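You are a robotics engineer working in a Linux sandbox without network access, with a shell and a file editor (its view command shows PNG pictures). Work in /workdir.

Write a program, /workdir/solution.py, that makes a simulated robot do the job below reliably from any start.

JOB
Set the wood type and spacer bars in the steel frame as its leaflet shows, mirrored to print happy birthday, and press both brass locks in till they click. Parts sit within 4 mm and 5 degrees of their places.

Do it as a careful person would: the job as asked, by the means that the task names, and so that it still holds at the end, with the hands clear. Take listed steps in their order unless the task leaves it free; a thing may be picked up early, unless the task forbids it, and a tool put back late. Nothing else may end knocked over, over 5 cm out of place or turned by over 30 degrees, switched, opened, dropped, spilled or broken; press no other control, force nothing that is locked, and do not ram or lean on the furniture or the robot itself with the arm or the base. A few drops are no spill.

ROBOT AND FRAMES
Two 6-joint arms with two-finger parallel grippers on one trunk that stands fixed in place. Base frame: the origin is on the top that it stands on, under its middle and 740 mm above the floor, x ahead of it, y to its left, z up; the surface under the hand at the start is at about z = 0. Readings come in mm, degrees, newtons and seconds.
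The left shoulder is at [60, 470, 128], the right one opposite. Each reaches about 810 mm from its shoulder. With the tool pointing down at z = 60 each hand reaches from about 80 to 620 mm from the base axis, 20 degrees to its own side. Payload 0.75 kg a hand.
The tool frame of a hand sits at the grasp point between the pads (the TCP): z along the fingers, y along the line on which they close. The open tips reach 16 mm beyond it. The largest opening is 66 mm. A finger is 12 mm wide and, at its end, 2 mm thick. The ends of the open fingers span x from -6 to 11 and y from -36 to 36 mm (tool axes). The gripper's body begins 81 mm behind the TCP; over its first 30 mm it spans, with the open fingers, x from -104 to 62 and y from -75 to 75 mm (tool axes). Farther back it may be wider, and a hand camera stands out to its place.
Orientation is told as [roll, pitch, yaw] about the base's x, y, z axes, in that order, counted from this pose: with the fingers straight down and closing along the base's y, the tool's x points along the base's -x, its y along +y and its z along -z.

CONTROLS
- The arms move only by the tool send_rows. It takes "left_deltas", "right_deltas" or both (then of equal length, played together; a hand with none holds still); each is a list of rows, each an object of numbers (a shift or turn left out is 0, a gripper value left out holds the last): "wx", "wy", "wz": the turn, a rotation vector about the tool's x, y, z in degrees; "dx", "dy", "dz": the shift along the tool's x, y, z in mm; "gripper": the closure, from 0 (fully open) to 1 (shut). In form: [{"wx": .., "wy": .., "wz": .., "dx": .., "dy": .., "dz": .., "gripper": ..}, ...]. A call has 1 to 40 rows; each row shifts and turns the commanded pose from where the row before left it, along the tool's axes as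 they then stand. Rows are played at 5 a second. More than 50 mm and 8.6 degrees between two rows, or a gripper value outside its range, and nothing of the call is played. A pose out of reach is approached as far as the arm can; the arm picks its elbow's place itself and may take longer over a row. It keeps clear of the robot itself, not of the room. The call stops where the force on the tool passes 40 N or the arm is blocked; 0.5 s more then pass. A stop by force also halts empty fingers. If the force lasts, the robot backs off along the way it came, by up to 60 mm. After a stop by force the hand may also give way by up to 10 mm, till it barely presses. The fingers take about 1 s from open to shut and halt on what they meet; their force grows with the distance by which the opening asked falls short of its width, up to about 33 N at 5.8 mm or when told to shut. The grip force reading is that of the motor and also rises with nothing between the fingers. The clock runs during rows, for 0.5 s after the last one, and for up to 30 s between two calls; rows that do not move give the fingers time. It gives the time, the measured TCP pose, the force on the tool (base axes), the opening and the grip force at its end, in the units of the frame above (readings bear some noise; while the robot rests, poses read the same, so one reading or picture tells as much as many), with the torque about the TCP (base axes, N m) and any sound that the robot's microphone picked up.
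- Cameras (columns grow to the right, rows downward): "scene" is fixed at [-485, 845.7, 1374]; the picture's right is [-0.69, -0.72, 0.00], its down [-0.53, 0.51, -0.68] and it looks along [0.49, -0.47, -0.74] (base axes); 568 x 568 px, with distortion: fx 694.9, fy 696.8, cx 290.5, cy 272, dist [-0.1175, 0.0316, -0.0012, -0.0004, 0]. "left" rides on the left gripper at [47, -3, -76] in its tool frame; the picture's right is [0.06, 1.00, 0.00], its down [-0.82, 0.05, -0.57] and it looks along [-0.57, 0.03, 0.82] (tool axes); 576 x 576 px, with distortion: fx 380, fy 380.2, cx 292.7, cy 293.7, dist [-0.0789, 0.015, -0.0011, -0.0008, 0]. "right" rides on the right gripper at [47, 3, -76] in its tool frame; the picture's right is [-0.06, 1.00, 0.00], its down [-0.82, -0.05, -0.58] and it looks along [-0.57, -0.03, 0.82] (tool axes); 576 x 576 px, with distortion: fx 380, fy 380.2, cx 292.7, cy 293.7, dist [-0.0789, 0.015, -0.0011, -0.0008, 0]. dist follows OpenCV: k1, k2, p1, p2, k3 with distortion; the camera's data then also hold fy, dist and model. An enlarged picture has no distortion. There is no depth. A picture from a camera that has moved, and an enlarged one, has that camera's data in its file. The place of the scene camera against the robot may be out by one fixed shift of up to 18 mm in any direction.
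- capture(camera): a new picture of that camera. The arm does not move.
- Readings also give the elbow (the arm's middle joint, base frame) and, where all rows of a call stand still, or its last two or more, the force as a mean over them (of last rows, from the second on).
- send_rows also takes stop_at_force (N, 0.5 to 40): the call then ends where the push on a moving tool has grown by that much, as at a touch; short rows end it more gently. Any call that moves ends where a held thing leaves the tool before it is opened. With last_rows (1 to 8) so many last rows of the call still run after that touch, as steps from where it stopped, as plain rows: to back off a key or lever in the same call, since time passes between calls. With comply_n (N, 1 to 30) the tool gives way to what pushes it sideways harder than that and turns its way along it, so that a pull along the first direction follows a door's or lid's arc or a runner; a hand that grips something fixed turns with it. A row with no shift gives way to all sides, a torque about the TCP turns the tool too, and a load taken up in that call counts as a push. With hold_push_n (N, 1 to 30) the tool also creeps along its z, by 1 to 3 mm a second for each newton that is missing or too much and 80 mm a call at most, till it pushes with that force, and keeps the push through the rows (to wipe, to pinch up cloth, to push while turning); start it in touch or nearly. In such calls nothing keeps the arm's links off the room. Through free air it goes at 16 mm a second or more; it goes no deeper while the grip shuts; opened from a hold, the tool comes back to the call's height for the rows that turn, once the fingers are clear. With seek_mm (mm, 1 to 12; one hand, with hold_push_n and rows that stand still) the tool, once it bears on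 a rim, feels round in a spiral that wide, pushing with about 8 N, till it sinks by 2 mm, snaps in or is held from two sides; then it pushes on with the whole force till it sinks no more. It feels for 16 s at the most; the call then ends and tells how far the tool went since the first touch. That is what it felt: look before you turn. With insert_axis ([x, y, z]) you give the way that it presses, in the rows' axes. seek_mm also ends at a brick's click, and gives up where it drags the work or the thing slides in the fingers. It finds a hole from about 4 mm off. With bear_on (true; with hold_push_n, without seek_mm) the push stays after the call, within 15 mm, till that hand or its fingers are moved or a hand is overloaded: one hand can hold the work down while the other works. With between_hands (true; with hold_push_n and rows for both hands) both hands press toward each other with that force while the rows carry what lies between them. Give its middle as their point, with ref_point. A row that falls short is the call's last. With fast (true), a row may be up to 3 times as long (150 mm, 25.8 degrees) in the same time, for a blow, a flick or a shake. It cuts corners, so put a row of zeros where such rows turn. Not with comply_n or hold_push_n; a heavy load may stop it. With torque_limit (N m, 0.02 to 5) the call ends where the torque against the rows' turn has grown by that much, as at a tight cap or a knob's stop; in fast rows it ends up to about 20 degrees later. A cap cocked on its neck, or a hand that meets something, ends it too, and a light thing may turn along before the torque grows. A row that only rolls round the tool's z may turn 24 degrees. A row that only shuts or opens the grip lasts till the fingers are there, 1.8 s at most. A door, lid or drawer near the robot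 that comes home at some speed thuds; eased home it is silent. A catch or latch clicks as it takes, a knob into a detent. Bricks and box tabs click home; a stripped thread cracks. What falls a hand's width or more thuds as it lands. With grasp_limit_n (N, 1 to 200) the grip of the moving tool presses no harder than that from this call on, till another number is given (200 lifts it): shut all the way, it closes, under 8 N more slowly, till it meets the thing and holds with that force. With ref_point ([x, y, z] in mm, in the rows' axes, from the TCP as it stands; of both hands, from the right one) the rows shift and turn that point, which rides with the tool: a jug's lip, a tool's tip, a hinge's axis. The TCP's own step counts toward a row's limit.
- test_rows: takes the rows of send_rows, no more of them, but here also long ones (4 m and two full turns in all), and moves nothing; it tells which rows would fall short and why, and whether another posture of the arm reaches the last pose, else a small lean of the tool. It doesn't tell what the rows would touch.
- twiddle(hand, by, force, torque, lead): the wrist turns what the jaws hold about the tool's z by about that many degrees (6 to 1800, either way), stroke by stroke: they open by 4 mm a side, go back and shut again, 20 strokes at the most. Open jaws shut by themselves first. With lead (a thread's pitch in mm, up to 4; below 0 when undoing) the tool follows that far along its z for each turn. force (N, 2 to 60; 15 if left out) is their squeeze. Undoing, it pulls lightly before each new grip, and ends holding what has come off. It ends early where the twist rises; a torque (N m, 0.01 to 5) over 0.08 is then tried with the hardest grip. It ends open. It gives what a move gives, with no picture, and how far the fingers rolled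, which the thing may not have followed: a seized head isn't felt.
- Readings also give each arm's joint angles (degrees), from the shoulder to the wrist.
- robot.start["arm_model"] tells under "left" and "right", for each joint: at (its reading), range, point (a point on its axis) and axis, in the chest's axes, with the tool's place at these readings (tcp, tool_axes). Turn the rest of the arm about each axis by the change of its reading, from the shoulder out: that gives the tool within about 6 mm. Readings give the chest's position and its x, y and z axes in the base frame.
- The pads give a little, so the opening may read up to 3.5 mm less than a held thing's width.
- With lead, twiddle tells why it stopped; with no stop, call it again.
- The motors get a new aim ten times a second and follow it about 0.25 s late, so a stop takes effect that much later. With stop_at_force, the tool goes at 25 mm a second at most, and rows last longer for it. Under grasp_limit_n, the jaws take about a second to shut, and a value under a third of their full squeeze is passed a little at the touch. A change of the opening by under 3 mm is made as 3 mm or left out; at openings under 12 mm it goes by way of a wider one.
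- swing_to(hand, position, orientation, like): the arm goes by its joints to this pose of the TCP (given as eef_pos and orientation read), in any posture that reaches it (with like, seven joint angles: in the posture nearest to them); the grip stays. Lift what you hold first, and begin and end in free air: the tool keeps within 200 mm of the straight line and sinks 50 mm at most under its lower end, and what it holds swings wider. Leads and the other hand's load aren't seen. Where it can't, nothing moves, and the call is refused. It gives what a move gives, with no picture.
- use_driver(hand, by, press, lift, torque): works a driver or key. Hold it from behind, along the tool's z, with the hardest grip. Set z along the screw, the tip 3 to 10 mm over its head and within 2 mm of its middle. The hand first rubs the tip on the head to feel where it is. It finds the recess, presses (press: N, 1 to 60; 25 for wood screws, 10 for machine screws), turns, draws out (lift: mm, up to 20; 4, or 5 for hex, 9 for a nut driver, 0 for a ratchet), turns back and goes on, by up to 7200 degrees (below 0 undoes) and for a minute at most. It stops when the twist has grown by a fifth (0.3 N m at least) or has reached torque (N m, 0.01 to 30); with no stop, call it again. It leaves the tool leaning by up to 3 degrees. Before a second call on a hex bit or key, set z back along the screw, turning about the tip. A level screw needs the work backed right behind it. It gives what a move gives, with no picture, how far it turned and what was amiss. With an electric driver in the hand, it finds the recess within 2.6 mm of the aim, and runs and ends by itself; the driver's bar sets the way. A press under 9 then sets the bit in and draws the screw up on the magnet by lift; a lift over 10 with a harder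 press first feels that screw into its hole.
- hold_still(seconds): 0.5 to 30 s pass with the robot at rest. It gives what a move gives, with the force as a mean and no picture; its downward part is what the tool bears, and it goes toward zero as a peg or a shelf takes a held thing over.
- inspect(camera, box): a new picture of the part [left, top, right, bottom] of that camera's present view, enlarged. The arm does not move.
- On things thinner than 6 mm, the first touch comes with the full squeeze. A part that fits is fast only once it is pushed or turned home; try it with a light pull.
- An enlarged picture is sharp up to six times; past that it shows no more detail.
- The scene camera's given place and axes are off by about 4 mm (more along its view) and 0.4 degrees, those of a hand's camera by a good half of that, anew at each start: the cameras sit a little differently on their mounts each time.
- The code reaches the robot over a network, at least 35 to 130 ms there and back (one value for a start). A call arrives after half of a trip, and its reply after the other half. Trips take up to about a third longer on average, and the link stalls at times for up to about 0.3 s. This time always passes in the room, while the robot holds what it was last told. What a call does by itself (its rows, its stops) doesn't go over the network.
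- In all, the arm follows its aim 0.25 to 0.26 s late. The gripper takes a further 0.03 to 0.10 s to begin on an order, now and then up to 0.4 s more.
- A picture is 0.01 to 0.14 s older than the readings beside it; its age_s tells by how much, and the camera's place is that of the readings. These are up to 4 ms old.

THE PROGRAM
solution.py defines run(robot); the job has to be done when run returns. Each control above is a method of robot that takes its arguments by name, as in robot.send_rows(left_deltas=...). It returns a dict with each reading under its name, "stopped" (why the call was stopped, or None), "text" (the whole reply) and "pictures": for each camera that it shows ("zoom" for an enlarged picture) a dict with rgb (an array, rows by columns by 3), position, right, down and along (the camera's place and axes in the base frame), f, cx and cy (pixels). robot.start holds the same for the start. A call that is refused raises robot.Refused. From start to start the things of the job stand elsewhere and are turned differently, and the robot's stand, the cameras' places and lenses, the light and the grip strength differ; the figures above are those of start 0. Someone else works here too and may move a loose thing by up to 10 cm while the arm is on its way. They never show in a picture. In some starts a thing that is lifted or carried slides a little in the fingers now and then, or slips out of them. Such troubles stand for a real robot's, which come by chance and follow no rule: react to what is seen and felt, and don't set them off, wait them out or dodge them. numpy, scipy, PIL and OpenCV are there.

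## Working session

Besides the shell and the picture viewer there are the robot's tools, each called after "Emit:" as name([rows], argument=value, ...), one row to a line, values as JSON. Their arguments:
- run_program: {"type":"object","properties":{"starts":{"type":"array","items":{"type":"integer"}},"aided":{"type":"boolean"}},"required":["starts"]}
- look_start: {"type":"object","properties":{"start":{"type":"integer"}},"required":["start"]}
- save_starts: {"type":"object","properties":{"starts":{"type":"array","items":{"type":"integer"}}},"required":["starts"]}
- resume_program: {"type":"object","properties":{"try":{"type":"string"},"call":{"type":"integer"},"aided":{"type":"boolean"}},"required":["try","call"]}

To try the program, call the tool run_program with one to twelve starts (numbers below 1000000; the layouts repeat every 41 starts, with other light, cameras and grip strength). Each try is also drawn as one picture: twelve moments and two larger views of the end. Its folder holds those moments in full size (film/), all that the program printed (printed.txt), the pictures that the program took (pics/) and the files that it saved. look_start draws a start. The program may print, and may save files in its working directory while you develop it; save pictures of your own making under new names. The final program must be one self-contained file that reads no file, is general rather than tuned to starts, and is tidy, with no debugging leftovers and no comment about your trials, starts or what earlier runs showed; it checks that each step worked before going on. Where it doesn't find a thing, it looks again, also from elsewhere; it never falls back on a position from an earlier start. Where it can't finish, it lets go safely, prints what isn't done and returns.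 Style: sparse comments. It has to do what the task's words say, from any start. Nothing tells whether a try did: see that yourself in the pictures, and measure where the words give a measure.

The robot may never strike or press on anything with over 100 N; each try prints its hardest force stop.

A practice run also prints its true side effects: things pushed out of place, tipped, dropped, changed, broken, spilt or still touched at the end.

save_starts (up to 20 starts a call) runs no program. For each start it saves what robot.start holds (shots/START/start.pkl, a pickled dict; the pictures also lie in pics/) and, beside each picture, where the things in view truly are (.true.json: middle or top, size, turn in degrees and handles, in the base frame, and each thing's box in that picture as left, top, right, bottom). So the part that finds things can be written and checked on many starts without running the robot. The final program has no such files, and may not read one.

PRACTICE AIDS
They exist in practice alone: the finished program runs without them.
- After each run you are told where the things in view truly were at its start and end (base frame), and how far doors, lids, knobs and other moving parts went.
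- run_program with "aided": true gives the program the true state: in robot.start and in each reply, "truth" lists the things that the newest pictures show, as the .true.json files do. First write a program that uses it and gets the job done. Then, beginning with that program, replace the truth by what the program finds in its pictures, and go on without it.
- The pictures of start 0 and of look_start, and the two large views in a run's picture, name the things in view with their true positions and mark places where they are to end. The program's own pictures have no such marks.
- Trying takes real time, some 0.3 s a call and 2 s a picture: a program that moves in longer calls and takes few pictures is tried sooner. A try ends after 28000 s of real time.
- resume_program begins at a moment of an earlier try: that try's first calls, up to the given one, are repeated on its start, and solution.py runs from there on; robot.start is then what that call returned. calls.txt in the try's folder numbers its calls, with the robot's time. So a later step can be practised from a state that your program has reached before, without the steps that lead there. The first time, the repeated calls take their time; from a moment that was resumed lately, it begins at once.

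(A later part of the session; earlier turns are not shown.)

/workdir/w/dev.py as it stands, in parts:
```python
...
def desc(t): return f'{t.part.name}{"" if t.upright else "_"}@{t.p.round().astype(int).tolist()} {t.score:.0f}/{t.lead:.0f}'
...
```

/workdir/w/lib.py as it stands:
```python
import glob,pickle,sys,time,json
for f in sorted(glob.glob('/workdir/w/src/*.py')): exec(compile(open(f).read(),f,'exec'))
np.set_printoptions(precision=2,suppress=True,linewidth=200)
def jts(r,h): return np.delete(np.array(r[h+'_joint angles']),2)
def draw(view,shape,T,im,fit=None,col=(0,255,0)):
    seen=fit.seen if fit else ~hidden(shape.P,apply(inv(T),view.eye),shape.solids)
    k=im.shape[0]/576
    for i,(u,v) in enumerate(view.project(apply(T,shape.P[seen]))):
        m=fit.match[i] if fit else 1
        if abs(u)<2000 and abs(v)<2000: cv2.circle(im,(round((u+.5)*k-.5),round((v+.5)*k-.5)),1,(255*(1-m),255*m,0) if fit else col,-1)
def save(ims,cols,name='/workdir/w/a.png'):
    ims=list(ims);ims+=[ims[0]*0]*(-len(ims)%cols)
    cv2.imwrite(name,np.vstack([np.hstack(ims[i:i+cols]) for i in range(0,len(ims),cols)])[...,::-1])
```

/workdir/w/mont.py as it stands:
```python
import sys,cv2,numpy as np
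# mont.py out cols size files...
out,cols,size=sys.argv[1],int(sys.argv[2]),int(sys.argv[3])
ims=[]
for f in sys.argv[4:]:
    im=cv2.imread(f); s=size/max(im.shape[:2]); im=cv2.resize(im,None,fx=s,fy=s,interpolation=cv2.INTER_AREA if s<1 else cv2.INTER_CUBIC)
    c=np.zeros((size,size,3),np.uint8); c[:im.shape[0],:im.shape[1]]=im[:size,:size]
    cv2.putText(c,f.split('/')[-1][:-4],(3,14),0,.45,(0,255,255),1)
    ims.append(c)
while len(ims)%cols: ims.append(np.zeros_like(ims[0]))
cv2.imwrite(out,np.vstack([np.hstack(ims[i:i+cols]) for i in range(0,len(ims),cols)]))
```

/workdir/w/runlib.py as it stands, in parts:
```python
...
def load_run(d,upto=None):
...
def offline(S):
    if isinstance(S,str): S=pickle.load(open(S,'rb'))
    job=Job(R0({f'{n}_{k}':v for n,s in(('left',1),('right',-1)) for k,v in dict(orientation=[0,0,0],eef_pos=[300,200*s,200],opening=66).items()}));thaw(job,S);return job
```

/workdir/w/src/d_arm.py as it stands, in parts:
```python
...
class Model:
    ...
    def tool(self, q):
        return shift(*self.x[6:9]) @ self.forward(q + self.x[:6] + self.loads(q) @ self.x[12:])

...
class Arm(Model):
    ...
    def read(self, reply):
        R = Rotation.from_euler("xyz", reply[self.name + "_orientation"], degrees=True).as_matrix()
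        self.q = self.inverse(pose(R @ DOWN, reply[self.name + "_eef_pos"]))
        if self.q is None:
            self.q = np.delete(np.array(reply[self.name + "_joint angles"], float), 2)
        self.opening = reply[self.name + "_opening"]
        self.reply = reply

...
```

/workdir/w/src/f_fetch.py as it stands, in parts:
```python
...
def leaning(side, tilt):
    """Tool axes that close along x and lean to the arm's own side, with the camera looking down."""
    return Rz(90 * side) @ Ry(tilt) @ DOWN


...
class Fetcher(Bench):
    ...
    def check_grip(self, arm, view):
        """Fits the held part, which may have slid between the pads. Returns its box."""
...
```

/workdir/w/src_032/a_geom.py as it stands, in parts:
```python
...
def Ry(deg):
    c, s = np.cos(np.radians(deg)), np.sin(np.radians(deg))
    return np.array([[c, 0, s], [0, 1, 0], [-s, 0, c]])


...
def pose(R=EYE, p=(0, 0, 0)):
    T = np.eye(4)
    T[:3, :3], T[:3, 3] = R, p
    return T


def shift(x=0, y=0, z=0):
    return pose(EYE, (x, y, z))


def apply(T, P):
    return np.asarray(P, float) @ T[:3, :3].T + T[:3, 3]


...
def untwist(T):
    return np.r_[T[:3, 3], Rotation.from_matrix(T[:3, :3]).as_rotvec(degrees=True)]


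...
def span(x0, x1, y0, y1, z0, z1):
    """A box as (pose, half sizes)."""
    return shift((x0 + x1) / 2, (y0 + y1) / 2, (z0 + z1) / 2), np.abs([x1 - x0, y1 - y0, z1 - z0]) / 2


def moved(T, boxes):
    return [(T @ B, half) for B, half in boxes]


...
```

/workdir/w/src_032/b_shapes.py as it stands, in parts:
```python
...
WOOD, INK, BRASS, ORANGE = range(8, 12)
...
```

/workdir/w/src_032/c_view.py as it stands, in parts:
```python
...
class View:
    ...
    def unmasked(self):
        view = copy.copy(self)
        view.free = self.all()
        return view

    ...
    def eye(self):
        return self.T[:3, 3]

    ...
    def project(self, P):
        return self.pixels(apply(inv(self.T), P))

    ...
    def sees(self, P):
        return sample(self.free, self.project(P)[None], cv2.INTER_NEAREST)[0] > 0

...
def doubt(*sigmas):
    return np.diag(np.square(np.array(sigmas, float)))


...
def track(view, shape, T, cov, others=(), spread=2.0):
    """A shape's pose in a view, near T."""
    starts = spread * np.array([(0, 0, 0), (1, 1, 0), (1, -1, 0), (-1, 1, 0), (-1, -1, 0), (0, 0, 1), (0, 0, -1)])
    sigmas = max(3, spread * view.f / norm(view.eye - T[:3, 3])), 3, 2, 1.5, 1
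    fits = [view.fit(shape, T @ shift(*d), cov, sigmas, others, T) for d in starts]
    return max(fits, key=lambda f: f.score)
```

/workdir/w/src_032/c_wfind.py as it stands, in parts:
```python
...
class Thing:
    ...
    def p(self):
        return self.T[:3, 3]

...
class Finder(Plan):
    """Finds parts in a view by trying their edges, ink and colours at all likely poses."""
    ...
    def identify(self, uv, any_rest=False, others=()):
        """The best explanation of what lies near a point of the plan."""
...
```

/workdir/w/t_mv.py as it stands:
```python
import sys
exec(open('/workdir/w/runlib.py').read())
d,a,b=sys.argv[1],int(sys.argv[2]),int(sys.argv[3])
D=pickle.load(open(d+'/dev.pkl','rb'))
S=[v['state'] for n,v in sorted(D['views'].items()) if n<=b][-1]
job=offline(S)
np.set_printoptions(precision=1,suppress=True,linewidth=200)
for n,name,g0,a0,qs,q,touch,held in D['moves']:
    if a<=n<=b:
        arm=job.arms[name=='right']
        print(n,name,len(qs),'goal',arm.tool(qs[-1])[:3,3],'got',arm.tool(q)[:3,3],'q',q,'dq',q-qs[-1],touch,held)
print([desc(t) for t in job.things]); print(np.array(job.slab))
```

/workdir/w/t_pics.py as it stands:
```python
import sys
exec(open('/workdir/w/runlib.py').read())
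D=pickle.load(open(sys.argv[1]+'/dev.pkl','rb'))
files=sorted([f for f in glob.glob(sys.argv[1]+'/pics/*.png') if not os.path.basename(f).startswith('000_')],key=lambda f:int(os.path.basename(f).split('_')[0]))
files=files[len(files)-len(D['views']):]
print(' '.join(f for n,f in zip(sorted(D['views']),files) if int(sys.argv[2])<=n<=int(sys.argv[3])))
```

View /tmp/m.png

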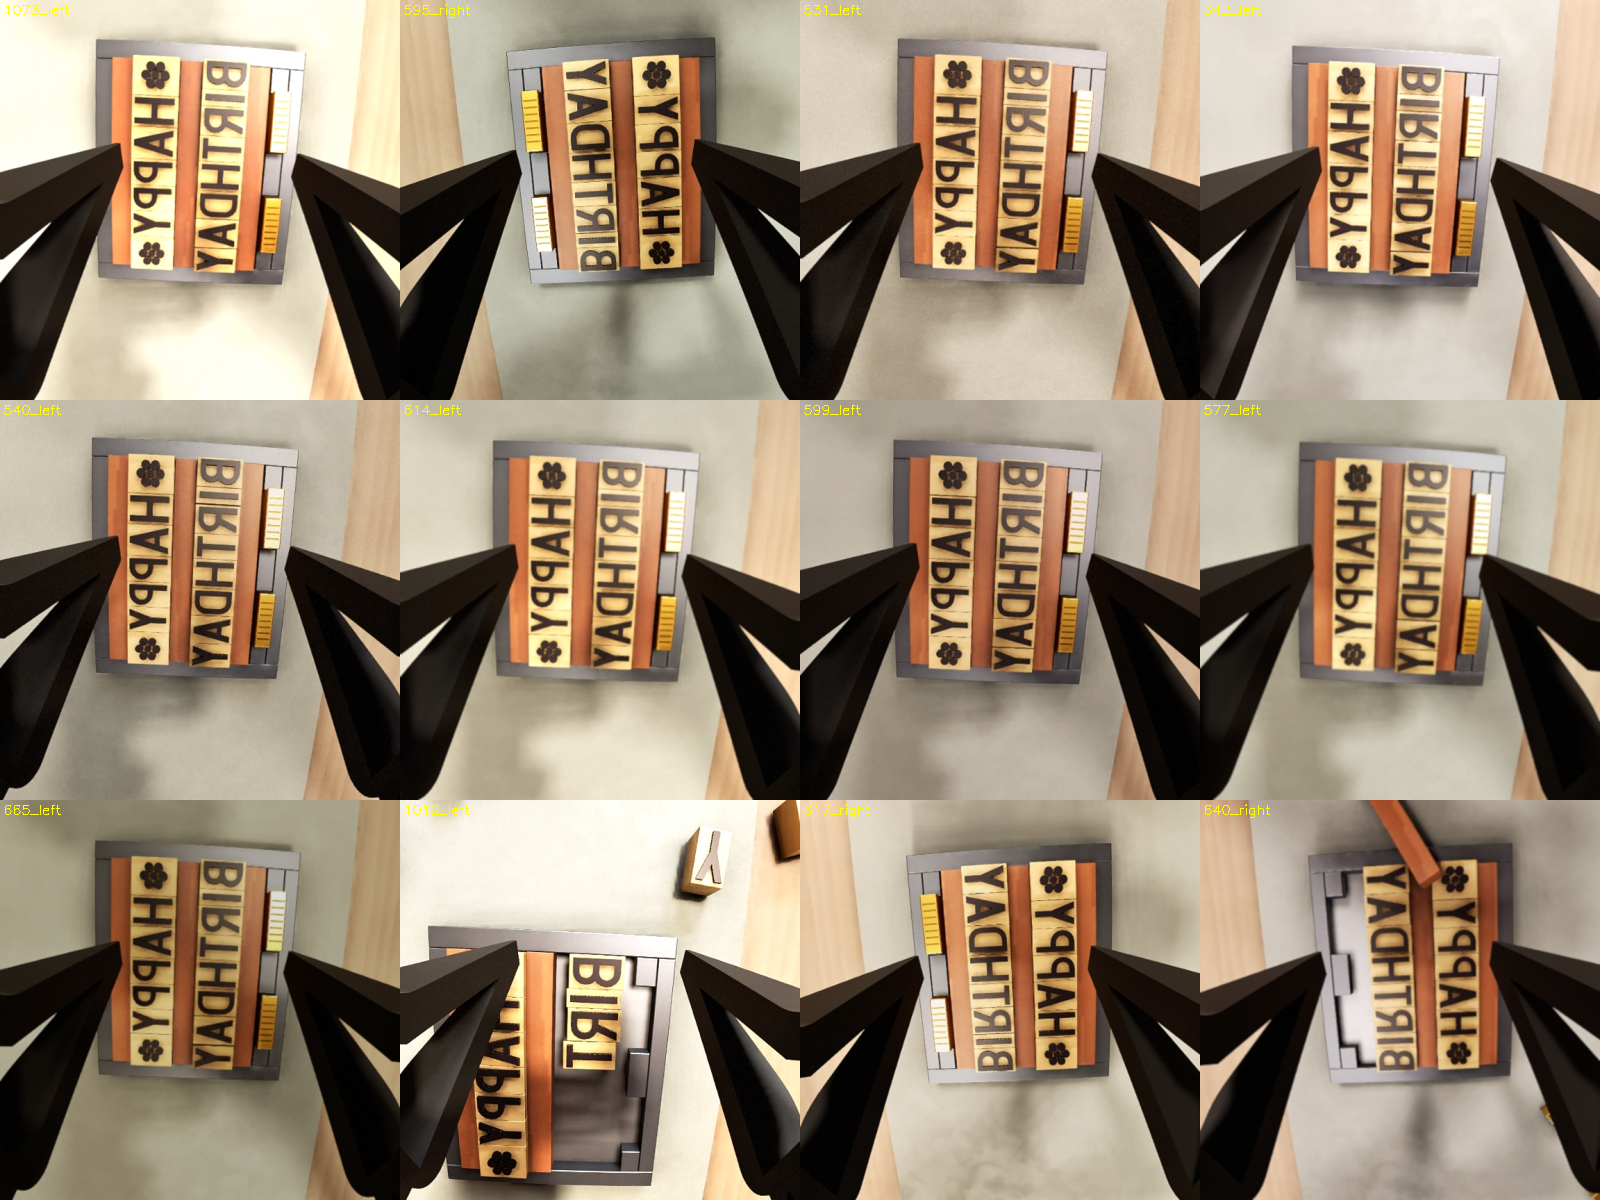

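```bash
cd /workdir/w; python3 mont.py /tmp/m.png 3 520 $(python3 t_pics.py ../runs/035_start107 426 475 | cut -d' ' -f1-9); python3 t_mv.py ../runs/035_start107 426 456 | cut -c1-200
```

```text
427 left 34 goal [511.6 242.9 100.2] got [509.9 244.7  99.3] q [  28.7   24.9   80.5   -7.3   67.2 -144.5] dq [-0.1 -0.1  0.4  0.   0.2 -0.1] False False
428 left 9 goal [511.6 242.9  57.2] got [512.6 242.3  58.8] q [  28.9   27.7   84.    -8.    60.3 -143.5] dq [ 0.1  0.  -0.3 -0.2  0.1 -0.1] False False
429 left 8 goal [511.6 242.9  40.2] got [512.5 244.9  40.3] q [  28.7   29.1   85.6   -8.3   57.6 -143. ] dq [-0.2 -0.   0.  -0.3  0.  -0.1] True False
430 left 6 goal [511.6 242.9 100.2] got [513.4 244.4  99.6] q [  28.6   25.1   80.1   -7.4   66.8 -144.6] dq [-0.2  0.1 -0.1 -0.1 -0.2 -0.1] False True
431 left 28 goal [278.3  45.1  91.5] got [276.   43.6  91. ] q [ 57.3  15.  100.3  18.4  47.2 139.9] dq [ 0.2  0.2 -0.2  0.3  0.3 -0.2] False True
433 left 2 goal [279.9  40.4  80.4] got [279.5  40.9  80.9] q [ 57.8  17.4  97.9  15.3  49.  142.8] dq [ 0.  -0.2  0.2 -0.1 -0.1  0.3] False True
434 left 2 goal [279.9  40.4  72.4] got [279.3  40.7  72.7] q [ 57.9  18.1  98.6  15.6  47.7 142.1] dq [ 0.1 -0.2  0.2 -0.1 -0.1  0.1] True True
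435 left 4 goal [279.9  40.4  61.4] got [278.9  41.7  61.2] q [ 57.9  19.   99.6  15.9  46.  141.7] dq [ 0.1 -0.2  0.3 -0.2 -0.1  0.3] True True
436 left 3 goal [286.9  40.3  60.4] got [284.4  40.1  60. ] q [ 57.3  19.8  98.6  16.2  46.3 140.5] dq [ 0.3 -0.1  0.3 -0.2 -0.2  0.1] True True
437 left 3 goal [287.3  40.3  54.4] got [284.9  39.6  52.9] q [ 57.1  20.8  98.6  16.9  45.8 139.5] dq [ 0.3  0.2 -0.   0.   0.1  0.1] True True
438 left 4 goal [288.3  29.3  54.4] got [284.7  28.7  53. ] q [ 57.7  22.5  95.8  16.8  47.2 139.5] dq [ 0.3  0.1 -0.   0.1  0.3  0.3] True True
439 left 4 goal [284.7  28.7  85. ] got [285.8  27.1  85.3] q [ 57.8  20.   92.9  15.4  52.1 141.5] dq [ 0.1  0.2 -0.4 -0.2 -0.1  0.1] False True
440 left 4 goal [279.9  40.4  94.2] got [280.5  39.6  94.9] q [ 57.7  16.6  96.4  15.   51.2 143.2] dq [-0.  -0.  -0.1  0.2 -0.2 -0.1] False True
442 left 8 goal [280.5  45.2  78.6] got [280.8  47.3  77.7] q [ 51.   12.7 116.   65.5  31.2  90.1] dq [-0.2 -0.1  0.3  0.1  0.  -0.1] False True
443 left 1 goal [280.5  45.2  78.6] got [279.9  46.5  78. ] q [ 51.2  12.7 115.9  65.1  31.3  90.4] dq [-0.  -0.1  0.2 -0.3  0.1  0.2] False True
444 left 2 goal [280.5  45.2  70.6] got [279.7  43.6  70.3] q [ 51.5  13.9 116.2  68.4  30.2  87.2] dq [ 0.3  0.1  0.   0.6 -0.4 -0.3] True True
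445 left 4 goal [280.5  45.2  59.6] got [279.   42.5  60.4] q [ 51.5  15.4 116.5  71.5  29.9  83.4] dq [ 0.3  0.1 -0.2  0.4 -0.  -0.3] True True
446 left 3 goal [287.5  45.1  58.6] got [283.7  43.9  58.4] q [ 50.8  15.9 115.9  70.7  30.5  83.5] dq [ 0.5 -0.1  0.2  0.1 -0.1 -0.2] True True
447 left 3 goal [287.9  45.1  52.6] got [284.   44.1  51.6] q [ 50.5  17.  115.8  72.3  31.1  81.3] dq [ 0.3  0.1  0.1  0.2  0.3 -0.2] True True
448 left 4 goal [289.   34.1  52.6] got [283.7  32.3  51.1] q [ 51.4  18.6 113.2  70.1  31.4  83.9] dq [ 0.6  0.1  0.1 -0.1  0.   0.6] True True
449 left 5 goal [283.7  32.3  85. ] got [283.   30.6  85.5] q [ 51.6  14.6 111.1  60.9  34.   94.4] dq [ 0.2  0.1 -0.3 -0.3  0.1  0.2] False True
450 left 15 goal [274.1 192.3 176. ] got [274.3 191.6 177.7] q [ 48.7 -21.6 129.5   9.7  37.3 -15.3] dq [ 0.2 -0.1 -0.2 -0.3  0.1  0.6] False True
452 left 5 goal [277.6 185.2 147. ] got [275.8 185.5 145.5] q [ 51.8 -11.8 122.1   1.5  48.6  -7.1] dq [ 0.2 -0.2  0.5 -0.1 -0.4  0.5] False True
453 left 4 goal [277.6 185.2 132. ] got [279.4 187.  131.1] q [ 51.2 -10.4 123.7   1.6  45.8  -7.9] dq [-0.4  0.   0.1 -0.1 -0.1 -0.3] True True
454 left 13 goal [279.4 187.  186.1] got [281.1 188.5 187.5] q [ 50.8 -13.9 115.8   1.5  57.1  -7.9] dq [-0.4 -0.1 -0.1  0.   0.2 -0.2] False False
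455 left 16 goal [325.  -3. 149.] got [323.   -4.1 148.2] q [ 55.1  23.6  75.7  16.9  62.9 141.3] dq [ 0.2  0.3 -0.4 -0.1  0.5  0.2] False False
['lock_@[465, -153, 15] 240/54', 'lock_@[523, -251, 13] 182/26', 'bar@[327, 407, 12] 258/24', 'lock_@[532, 357, 32] 45/2', 'bar_@[281, 182, 90] 481/0']
[ 196.4  534.4 -403.4  400.6]
```

View /tmp/m.png

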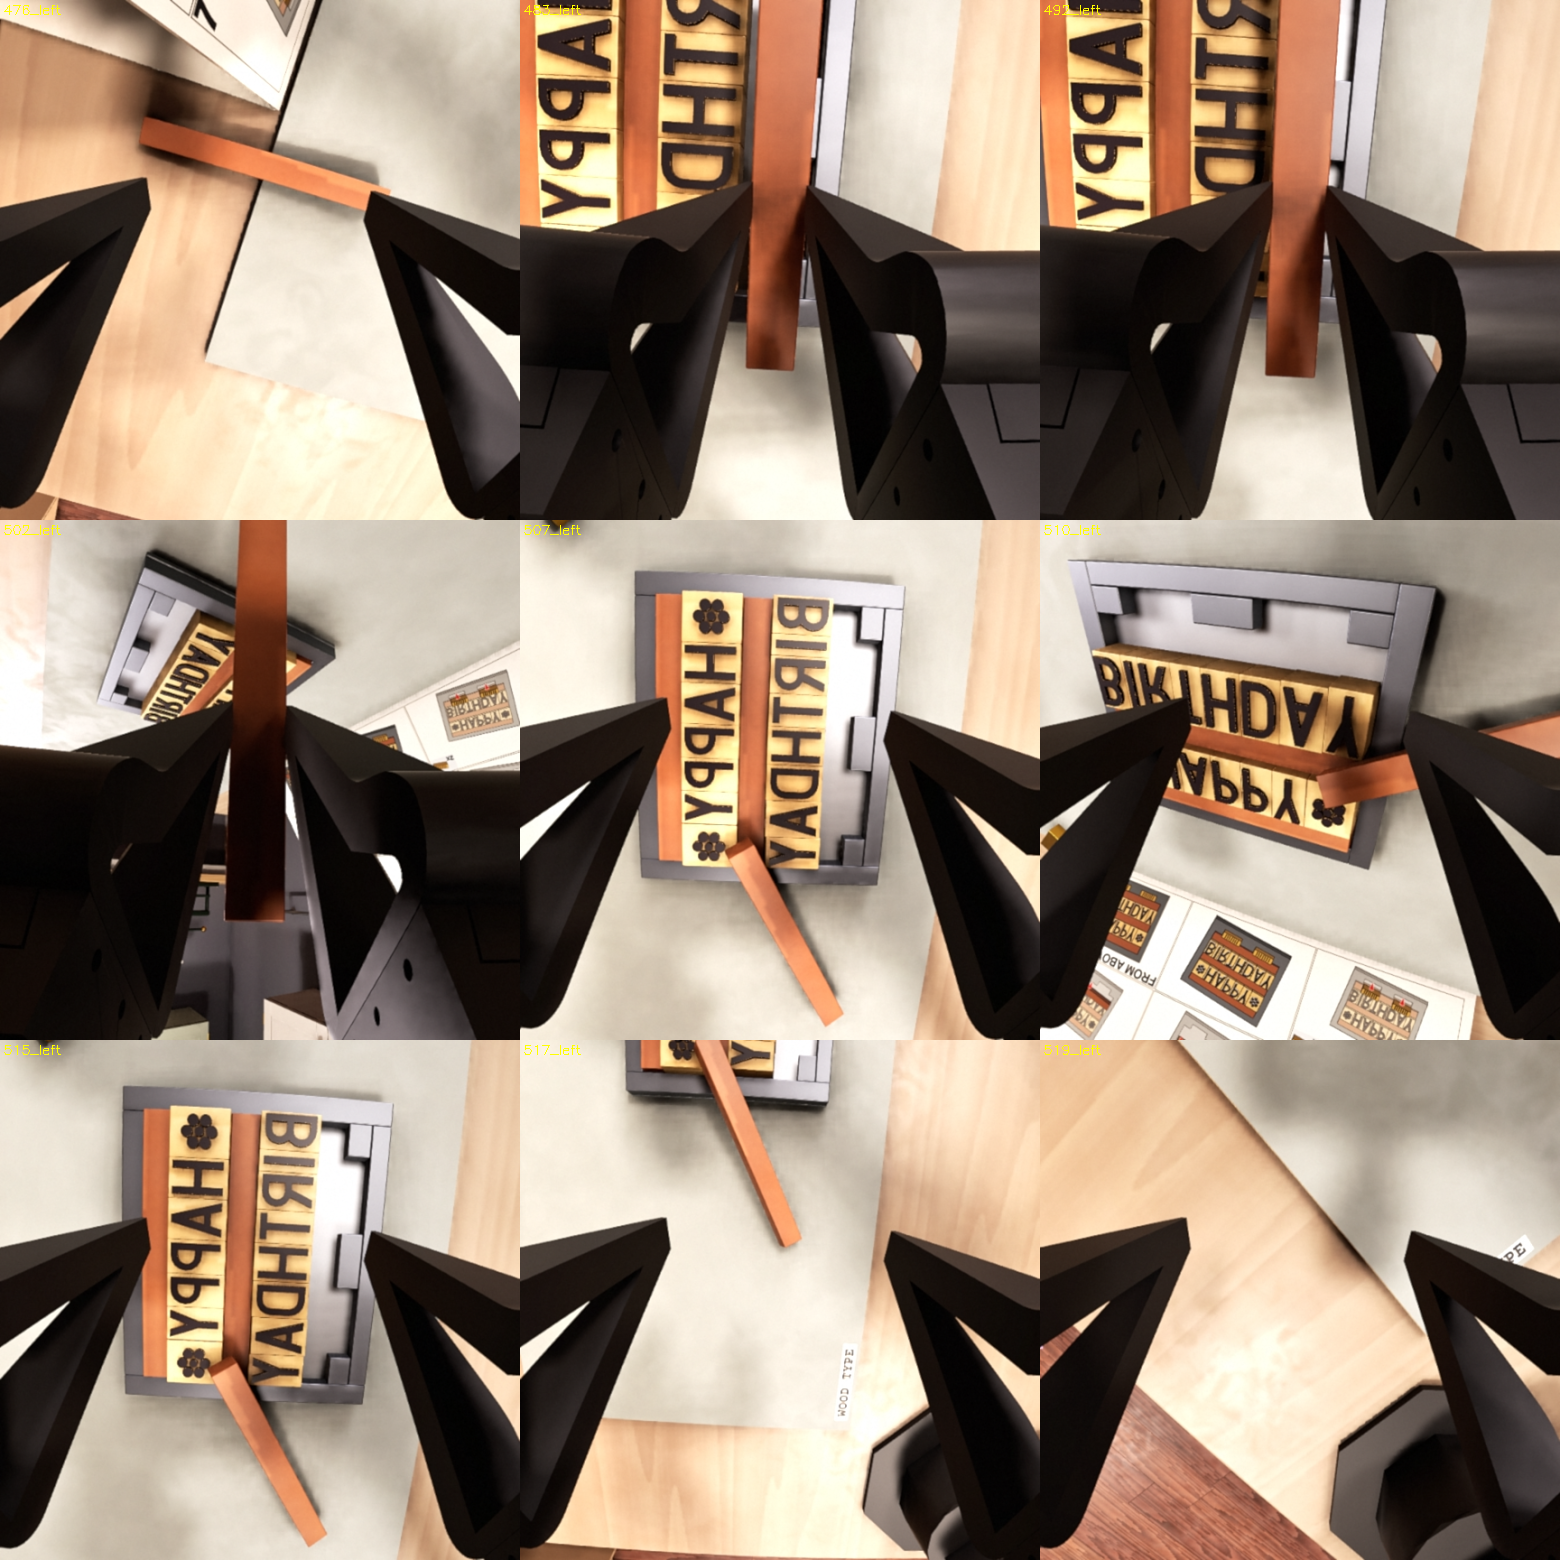

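```bash
cd /workdir/w; cat > t_hb.py <<'E'
import glob,re
for d in sorted(glob.glob('../runs/02[78]_*')+glob.glob('../runs/03[25]_*')):
    L=open(d+'/log.txt').read().splitlines();out=[];bar=False
    for i,l in enumerate(L):
        if 'inspect' in l: bar='-> bar@' in l
        m=re.search(r'pick (\w+) True open ([\d.]+)/17.0 tilt (-?\d+)',l)
        if m and 'rest' not in l: out.append(f'| t{m[3]}');hb=True;continue
        if 'pick' in l: hb=False
        m=re.search(r'sight F \[.*?\] G \[(.*?)\] pad \[(.*?)\]',l)
        if m and bar and hb:
            g=[float(x) for x in m[1].split()];p=[float(x) for x in m[2].split()];out.append(f'{g[1]+25:.0f}({abs(p[1]):.0f},{p[2]:.0f})')
        if l.startswith('Trying') and 'bar' in l: out.append('X' if 'go in' in l else 'S' if 'slipped' in l else 'L')
    print(d[8:],' '.join(out))
E
python3 t_hb.py; cat t_bars4.py | head -40
```

```text
027_start10 | t23 25(36,4) | t26 25(36,4) | t25 24(35,4)
027_start12 | t25 25(35,6) | t24 24(34,3) | t26 27(34,2)
027_start14 | t27 25(38,8) | t25 25(36,6) S | t24 25(36,7)
027_start4 S | t26 24(36,5) | t24 24(36,4) | t25 25(34,5)
027_start44 | t25 24(36,5) | t24 24(35,4) | t25 25(35,4)
027_start46 | t23 24(37,6) | t24 25(35,7) | t25 24(35,5)
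027_start48 | t25 25(38,3) | t25 27(39,1) | t24 26(35,4)
027_start50 | t25 25(34,5) | t24 24(36,7) | t27 24(37,6)
027_start54 | t25 24(37,1) | t23 24(35,7) | t22 22(35,6)
027_start6 | t23 24(37,6) | t25 25(35,4) | t23 23(36,7)
027_start63 | t26 26(35,2) | t23 23(37,6) | t25 24(36,4)
027_start8 | t26 25(37,2) | t23 23(35,7) | t25 24(37,2)
028_start15 | t25 25(33,5) | t24 26(36,8) | t23 23(34,7)
028_start17 | t25 27(36,5) | t26 24(37,6) | t23 23(36,5)
028_start19 | t33 32(22,5) | t15 12(36,-0) | t25 23(34,4)
028_start20 | t25 26(35,4) | t28 28(39,-5) X 26(39,-6) | t26 27(37,6)
028_start21 | t26 26(36,4) | t26 26(36,5) | t26 25(38,4)
028_start24 | t25 17(34,-3) | t26 26(36,6) | t25 25(36,4)
028_start26 | t25 27(36,5) | t25 24(35,8) X 23(35,8) S | t25 24(29,15) X 24(29,16) X S L L L L L L L L L L L L L L
028_start27 | t25 26(37,5) | t26 25(34,5) | t25 24(36,6)
028_start28 | t26 26(36,7) | t24 23(37,2) | t26 25(39,6)
028_start29 | t26 30(35,2) | t25 23(38,4) | t26 23(36,5)
028_start57 | t24 24(36,6) | t25 23(38,7) | t25 23(35,7)
028_start66 | t25 25(35,4) | t26 25(39,7) | t24 28(36,2)
032_start119 | t25 25(36,3) | t25 25(39,5) | t25 25(37,5)
032_start59 | t25 26(36,3) | t25 26(35,4) | t24 23(34,4)
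032_start61 | t25 24(36,5) | t30 28(38,4) | t25 26(38,5)
032_start62 | t25 26(35,4) | t25 26(35,3) | t25 26(36,6)
032_start64 | t25 24(37,4) | t25 26(36,5) | t26 26(38,6)
032_start67 | t25 26(36,5) | t25 25(35,6) | t25 26(35,5)
032_start71 | t25 26(36,4) | t25 22(34,6) | t25 25(36,4)
032_start74 | t25 26(35,5)
032_start77 | t25 27(36,3) | t25 26(38,4) | t25 25(35,4)
032_start79 | t25 26(36,2) | t25 26(36,6) | t25 26(34,4)
032_start81 
032_start93 | t25 24(37,5) | t6 20(41,6) X 20(37,8) | t25 25(36,2)
035_start107 | t25 24(35,4) | t25 26(37,5) | t12 29(33,7) X 53(35,9) X
035_start115 | t25 25(35,4) | t25 26(37,5) | t25 25(36,5)
035_start122 | t25 24(38,4) | t25 25(36,3) | t24 24(34,5)
035_start72 | t25 26(36,5) | t25 26(38,5) | t25 24(36,5)
035_start73 | t25 25(38,4) | t25 22(34,5) | t25 26(35,4)
035_start75 | t25 26(36,4) | t25 24(37,7) | t25 24(36,4)
035_start76 | t25 25(36,4) | t25 26(34,2) X 27(34,2) X | t25 S | t25 29(35,4) | t25 24(35,5)
035_start80 | t18 18(34,3) | t25 25(36,4) | t25 25(35,3)
035_start82 | t25 24(37,4) | t25 25(35,3) | t25 24(34,3)
035_start83 | t25 24(34,6) | t25 26(35,6) | t25 24(37,5)
035_start84 | t25 26(38,6) | t25 25(38,5)
035_start98 | t25 27(36,5) | t25 27(36,4) | t25 25(36,5)
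exec(open('runlib.py').read())
from multiprocessing import Pool
def one(d):
    V,_=load_run(d);out=[]
    for n,v in V.items():
        if v.state['active']!=v.arm: continue
        job=offline(v.state);arm=job.active
        if not arm.held or arm.held.part.kind!='bar': continue
        part, A = arm.held.part, np.kron(np.eye(2), arm.held.G[:3, :3])
        cov = A @ doubt(3, 0.7, 3, 1.5, 4, 1.5) @ A.T
        pads = moved(v.tool, [span(-4, 12, s * (arm.opening / 2 + 1), s * (arm.opening / 2 + 9), -30, 16) for s in (-1, 1)])
        bare = v.unmasked()
        M = track(bare, part, v.tool @ inv(arm.held.G), cov, pads).T
        u=np.arange(20,130,.5);pr=[]
        for s in(-1,1):
            P=apply(M,grid((-3,0,3),s*u,(8,)));red=sample(v.log,v.project(P)[None])[0]@(2,-2.8,.8)
            red[~bare.sees(P)]=np.nan;pr.append(red.reshape(3,-1).mean(0))
        out.append(dict(d=d[8:],n=n,i=-1,pr=pr,file=v.file,qa=0))
    return out
if __name__=='__main__':
    R=sum(Pool(2).map(one,sorted(glob.glob('../runs/02[78]_*')+glob.glob('../runs/031_*')),1),[])
    pickle.dump(R,open('bars_held.pkl','wb'));print(len(R))
```

```bash
cd /workdir/w; cat > t_hb2.py <<'E'
exec(open('runlib.py').read())
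d=sys.argv[1];V,_=load_run(d);ims=[]
for n in map(int,sys.argv[2:]):
    v=V[n];job=offline(v.state);arm=job.active;part=arm.held.part
    G0=arm.held.G.copy();A = np.kron(np.eye(2), G0[:3, :3])
    pads = moved(v.tool, [span(-4, 12, s * (arm.opening / 2 + 1), s * (arm.opening / 2 + 9), -30, 16) for s in (-1, 1)])
    bare=v.unmasked();print(n,'G0',untwist(inv(pose(leaning(arm.side,0)))@pose(G0[:3,:3]))[3:],apply(G0,(3.8,0,11)),arm.opening)
    for a in range(-24,37,6):
        T=v.tool@shift(3.8,0,11)@pose(Ry(a))@shift(-3.8,0,-11)@inv(G0)
        cov = A @ doubt(3, 0.7, 3, 1.5, 0.5, 1.5) @ A.T
        f=track(bare,part,T,cov,pads);G=inv(f.T)@v.tool
        print('  ',a,untwist(inv(pose(leaning(arm.side,0)))@pose(G[:3,:3]))[3:],apply(G,(3.8,0,11)),'q%.2f sc %.1f n %d'%(f.quality,f.score,len(f.match)))
    job.check_grip(arm,v);T=v.tool@inv(arm.held.G);print('  ->',untwist(inv(pose(leaning(arm.side,0)))@pose(arm.held.G[:3,:3]))[3:],apply(arm.held.G,(3.8,0,11)))
    im=cv2.resize(v.rgb,None,fx=1.4,fy=1.4);draw(v,part,T,im);draw(v,part,v.tool@inv(G0),im,col=(0,0,255));ims.append(im)
save(ims,2)
E
python3 t_hb2.py ../runs/035_start107 432 441
```

```text
432 G0 [-0. 32. -0.] [ 0.  36.   4.5] 15.7
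   -24 [-0.82 56.07  1.78] [ 1.02 37.04  2.2 ] q0.48 sc 11.4 n 69
   -18 [-0.64 50.06  1.42] [ 1.02 36.54  2.41] q0.51 sc 11.6 n 56
   -12 [-0.56 44.02  0.97] [ 1.06 36.86  1.53] q0.56 sc 13.1 n 50
   -6 [-0.37 38.    0.61] [ 0.97 36.11  3.09] q0.59 sc 14.2 n 47
   0 [-0.36 32.04  0.21] [ 1.03 35.49  2.13] q0.64 sc 16.6 n 47
   6 [-0.34 26.03 -0.16] [ 0.88 32.87  4.41] q0.68 sc 18.7 n 47
   12 [-0.54 19.97 -0.64] [ 0.92 35.94  3.38] q0.64 sc 16.8 n 47
   18 [-0.5  13.99 -0.67] [ 0.6  35.99  5.03] q0.55 sc 12.0 n 46
   24 [0.46 7.9  0.58] [-0.53 35.54  5.86] q0.56 sc 12.1 n 44
   30 [-0.06  2.01 -0.11] [-0.06 35.33  5.22] q0.48 sc 9.0 n 50
   36 [ 0.27 -3.94  0.25] [-0.39 36.49  2.71] q0.48 sc 8.1 n 44
  -> [-0.1  29.02  0.1 ] [ 0.7  32.56  7.38]
441 G0 [-0.1  29.02  0.1 ] [ 0.7  32.56  7.38] 15.7
   -24 [-0.44 52.95  1.76] [ 0.72 32.45  7.33] q0.48 sc 11.2 n 66
   -18 [-0.34 47.01  1.39] [ 0.84 33.23  6.13] q0.53 sc 12.7 n 57
   -12 [-0.2  41.03  0.95] [ 0.83 34.08  5.91] q0.59 sc 15.7 n 54
   -6 [-0.12 35.01  0.52] [ 0.74 32.53  6.97] q0.59 sc 15.5 n 52
   0 [ 0.09 29.07  0.2 ] [ 0.51 29.21 10.  ] q0.65 sc 17.9 n 49
   6 [ 0.07 23.05 -0.28] [ 0.18 31.25 14.11] q0.75 sc 24.0 n 51
   12 [ 0.44 17.04  0.36] [-0.28 31.87  9.88] q0.57 sc 13.5 n 48
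   18 [-0.37 11.05 -1.2 ] [ 0.71 32.87  7.15] q0.51 sc 10.2 n 49
   24 [-0.49  5.07 -1.42] [ 0.75 32.35  7.47] q0.51 sc 10.2 n 47
   30 [-0.29 -0.96 -0.65] [ 0.65 32.28  7.28] q0.34 sc 1.2 n 48
   36 [-0.4  -7.   -0.34] [ 1.17 32.96  5.41] q0.32 sc 0.2 n 45
  -> [-0.38 52.94  1.82] [ 0.62 34.92  9.31]
```

View /workdir/w/a.png

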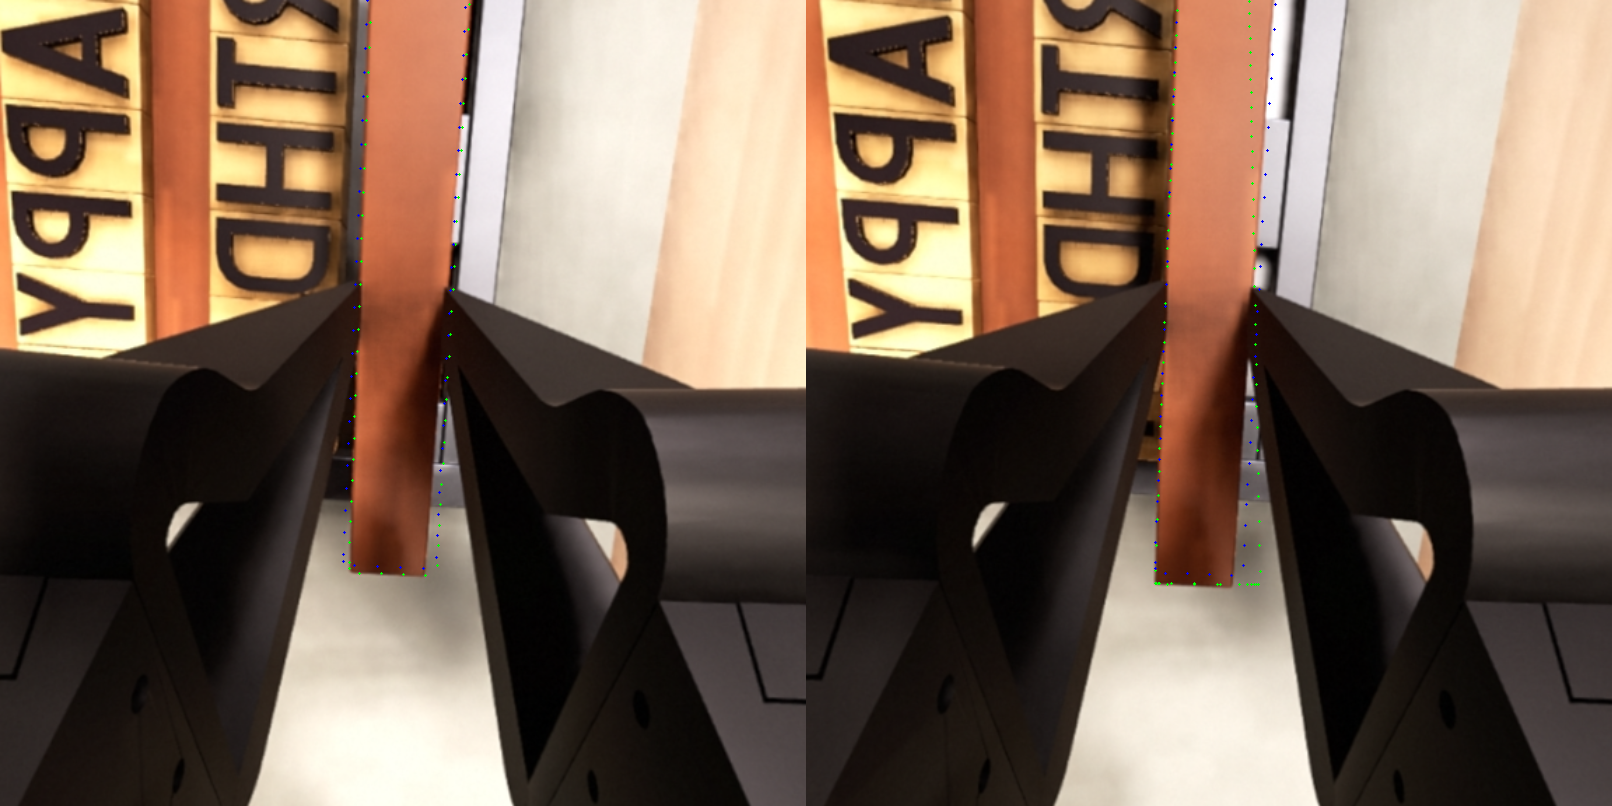

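```bash
cd /workdir/w; R=../runs/035_start84; python3 mont.py /tmp/m.png 3 520 $(python3 t_pics.py $R 476 476) $(python3 t_pics.py $R 534 534) $(python3 t_pics.py $R 631 631) $(python3 t_pics.py $R 483 483)  $(python3 t_pics.py $R 557 557) $(python3 t_pics.py $R 579 582) $(python3 t_pics.py $R 30 40 | cut -d' ' -f1-2)
```

```text
(no output)
```

View /tmp/m.png

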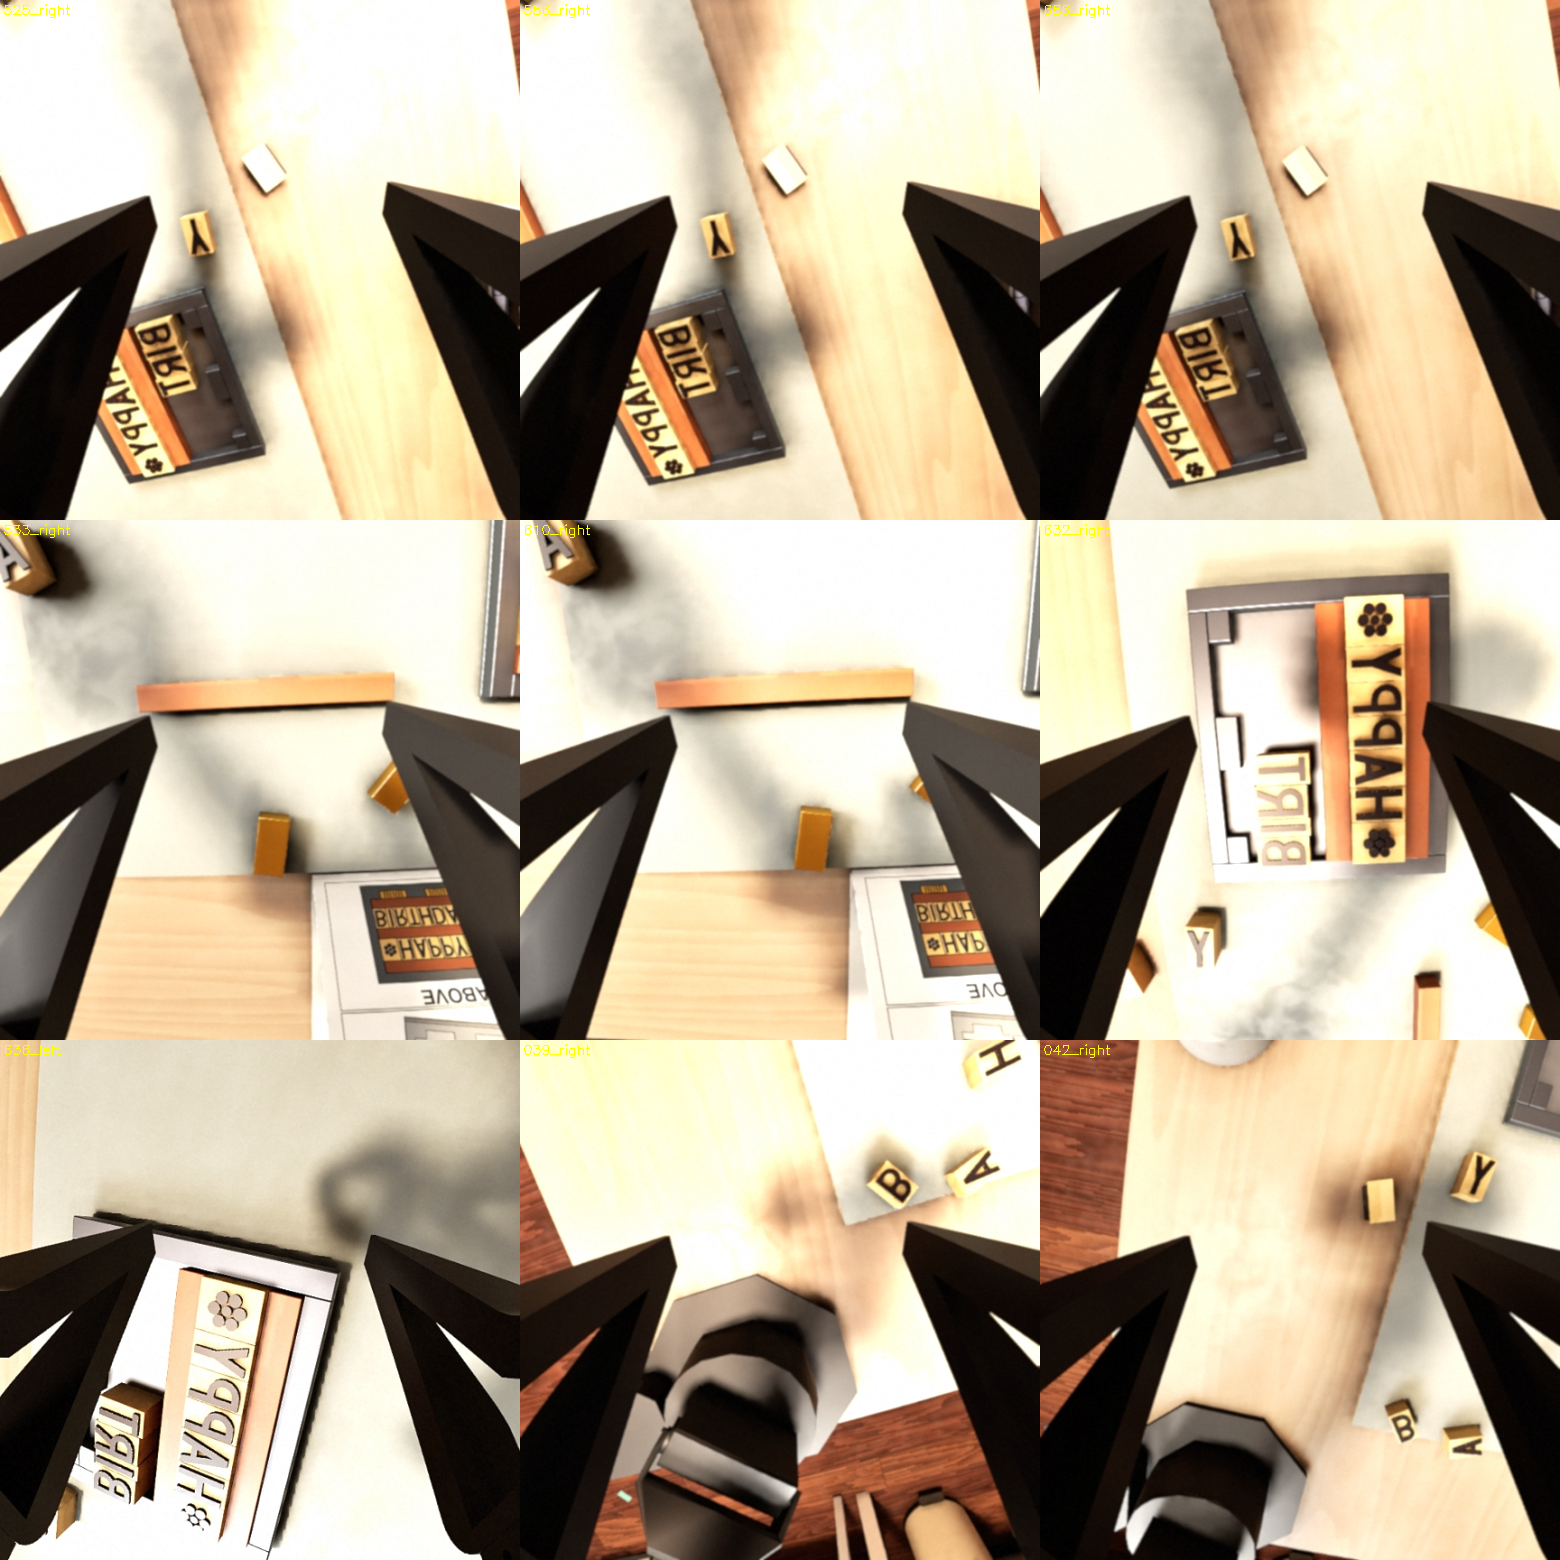

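```bash
cd /workdir/w; cat > t_84.py <<'E'
exec(open('runlib.py').read())
V,_=load_run('../runs/035_start84');p=np.array([162,-131,11.]);ims=[]
for n,v in V.items():
    uv=v.project(p)
    if n<700 and v.sees(p[None])[0] and 30<uv[0]<546 and 30<uv[1]<546 and n>20:
        job=offline(v.state)
        if job.slab is None: job=offline('../runs/035_start84/state0.pkl')
        f=Finder(v,p,100,job.rests_at);c=np.array([100,100]);t=f.identify(c,True);t0=f.identify(c,False)
        print(n,'dist %.0f'%norm(v.eye-p),'busy %.3f'%f.busy[85:115,85:115].max(),t and (desc(t),round(t.quality,2)),t0 and desc(t0),'wood %.2f'%f.maps[WOOD][95:105,95:105].mean())
        k=int(60*v.f/norm(v.eye-p));im=cv2.resize(cv2.getRectSubPix(v.rgb,(2*k,2*k),tuple(map(float,uv))),(260,260));cv2.putText(im,str(n),(5,20),0,.7,(0,0,255),2);ims.append(im)
save(ims,6)
E
python3 t_84.py
```

```text
34 dist 313 busy 0.133 ('T_@[162, -130, 10] 101/6', np.float64(0.52)) H_@[162, -130, 12] 103/14 wood 0.39
37 dist 343 busy 0.119 ('I_@[155, -130, 6] -33/-13', np.float64(0.32)) lock_@[154, -124, 7] -14/-6 wood -0.19
414 dist 358 busy 0.108 None None wood -0.20
416 dist 379 busy 0.133 None None wood -0.21
447 dist 617 busy 0.083 None None wood -0.20
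466 dist 314 busy 0.128 ('T_@[162, -129, 11] 103/5', np.float64(0.55)) H_@[162, -129, 12] 100/12 wood 0.35
473 dist 158 busy 0.128 ('B_@[160, -131, 11] -50/-20', np.float64(0.36)) lock_@[155, -136, 8] -13/-5 wood -0.06
476 dist 301 busy 0.108 ('lock_@[162, -136, 8] 21/0', np.float64(0.46)) lock_@[162, -136, 8] 21/0 wood -0.20
493 dist 360 busy 0.113 None None wood -0.20
495 dist 380 busy 0.129 None None wood -0.17
521 dist 407 busy 0.123 ('I_@[164, -121, 6] 8/2', np.float64(0.34)) I_@[164, -121, 6] 8/3 wood -0.12
524 dist 317 busy 0.097 ('I_@[165, -129, 6] 29/12', np.float64(0.39)) I_@[165, -129, 6] 29/12 wood 0.07
527 dist 342 busy 0.082 ('P_@[160, -129, 10] 45/14', np.float64(0.49)) H_@[161, -130, 11] 44/13 wood 0.00
531 dist 157 busy 0.122 None None wood -0.48
534 dist 300 busy 0.110 ('A_@[162, -130, 13] 7/3', np.float64(0.55)) lock_@[162, -135, 8] 20/0 wood -0.20
569 dist 385 busy 0.093 None None wood -0.23
573 dist 346 busy 0.086 ('B_@[159, -131, 11] 6/3', np.float64(0.37)) I_@[151, -127, 6] 11/5 wood -0.02
579 dist 340 busy 0.088 None None wood -0.21
602 dist 616 busy 0.082 None None wood -0.20
621 dist 315 busy 0.126 ('B_@[162, -130, 12] 107/7', np.float64(0.52)) H_@[162, -130, 12] 101/9 wood 0.40
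628 dist 159 busy 0.128 ('B_@[160, -131, 11] -53/-21', np.float64(0.37)) lock_@[155, -136, 8] -16/-6 wood -0.07
631 dist 298 busy 0.109 ('flower_@[162, -130, 14] 43/9', np.float64(0.6)) flower_@[162, -130, 14] 43/8 wood -0.10
658 dist 406 busy 0.124 ('P_@[161, -127, 10] 58/23', np.float64(0.43)) H_@[160, -130, 11] 54/7 wood 0.26
661 dist 317 busy 0.098 ('I_@[164, -127, 6] 25/10', np.float64(0.4)) I_@[164, -127, 6] 25/10 wood 0.06
664 dist 343 busy 0.104 ('I_@[155, -128, 7] 29/12', np.float64(0.44)) H_@[160, -131, 11] 35/6 wood -0.10
668 dist 159 busy 0.129 ('B_@[160, -131, 11] -11/-4', np.float64(0.37)) H_@[160, -131, 11] -3/-1 wood 0.07
671 dist 298 busy 0.109 ('lock_@[162, -135, 8] 23/0', np.float64(0.48)) lock_@[162, -135, 8] 23/0 wood -0.20
696 dist 343 busy 0.081 ('D_@[162, -128, 11] -30/-12', np.float64(0.29)) flower@[154, -136, 10] -1/-0 wood -0.14
```

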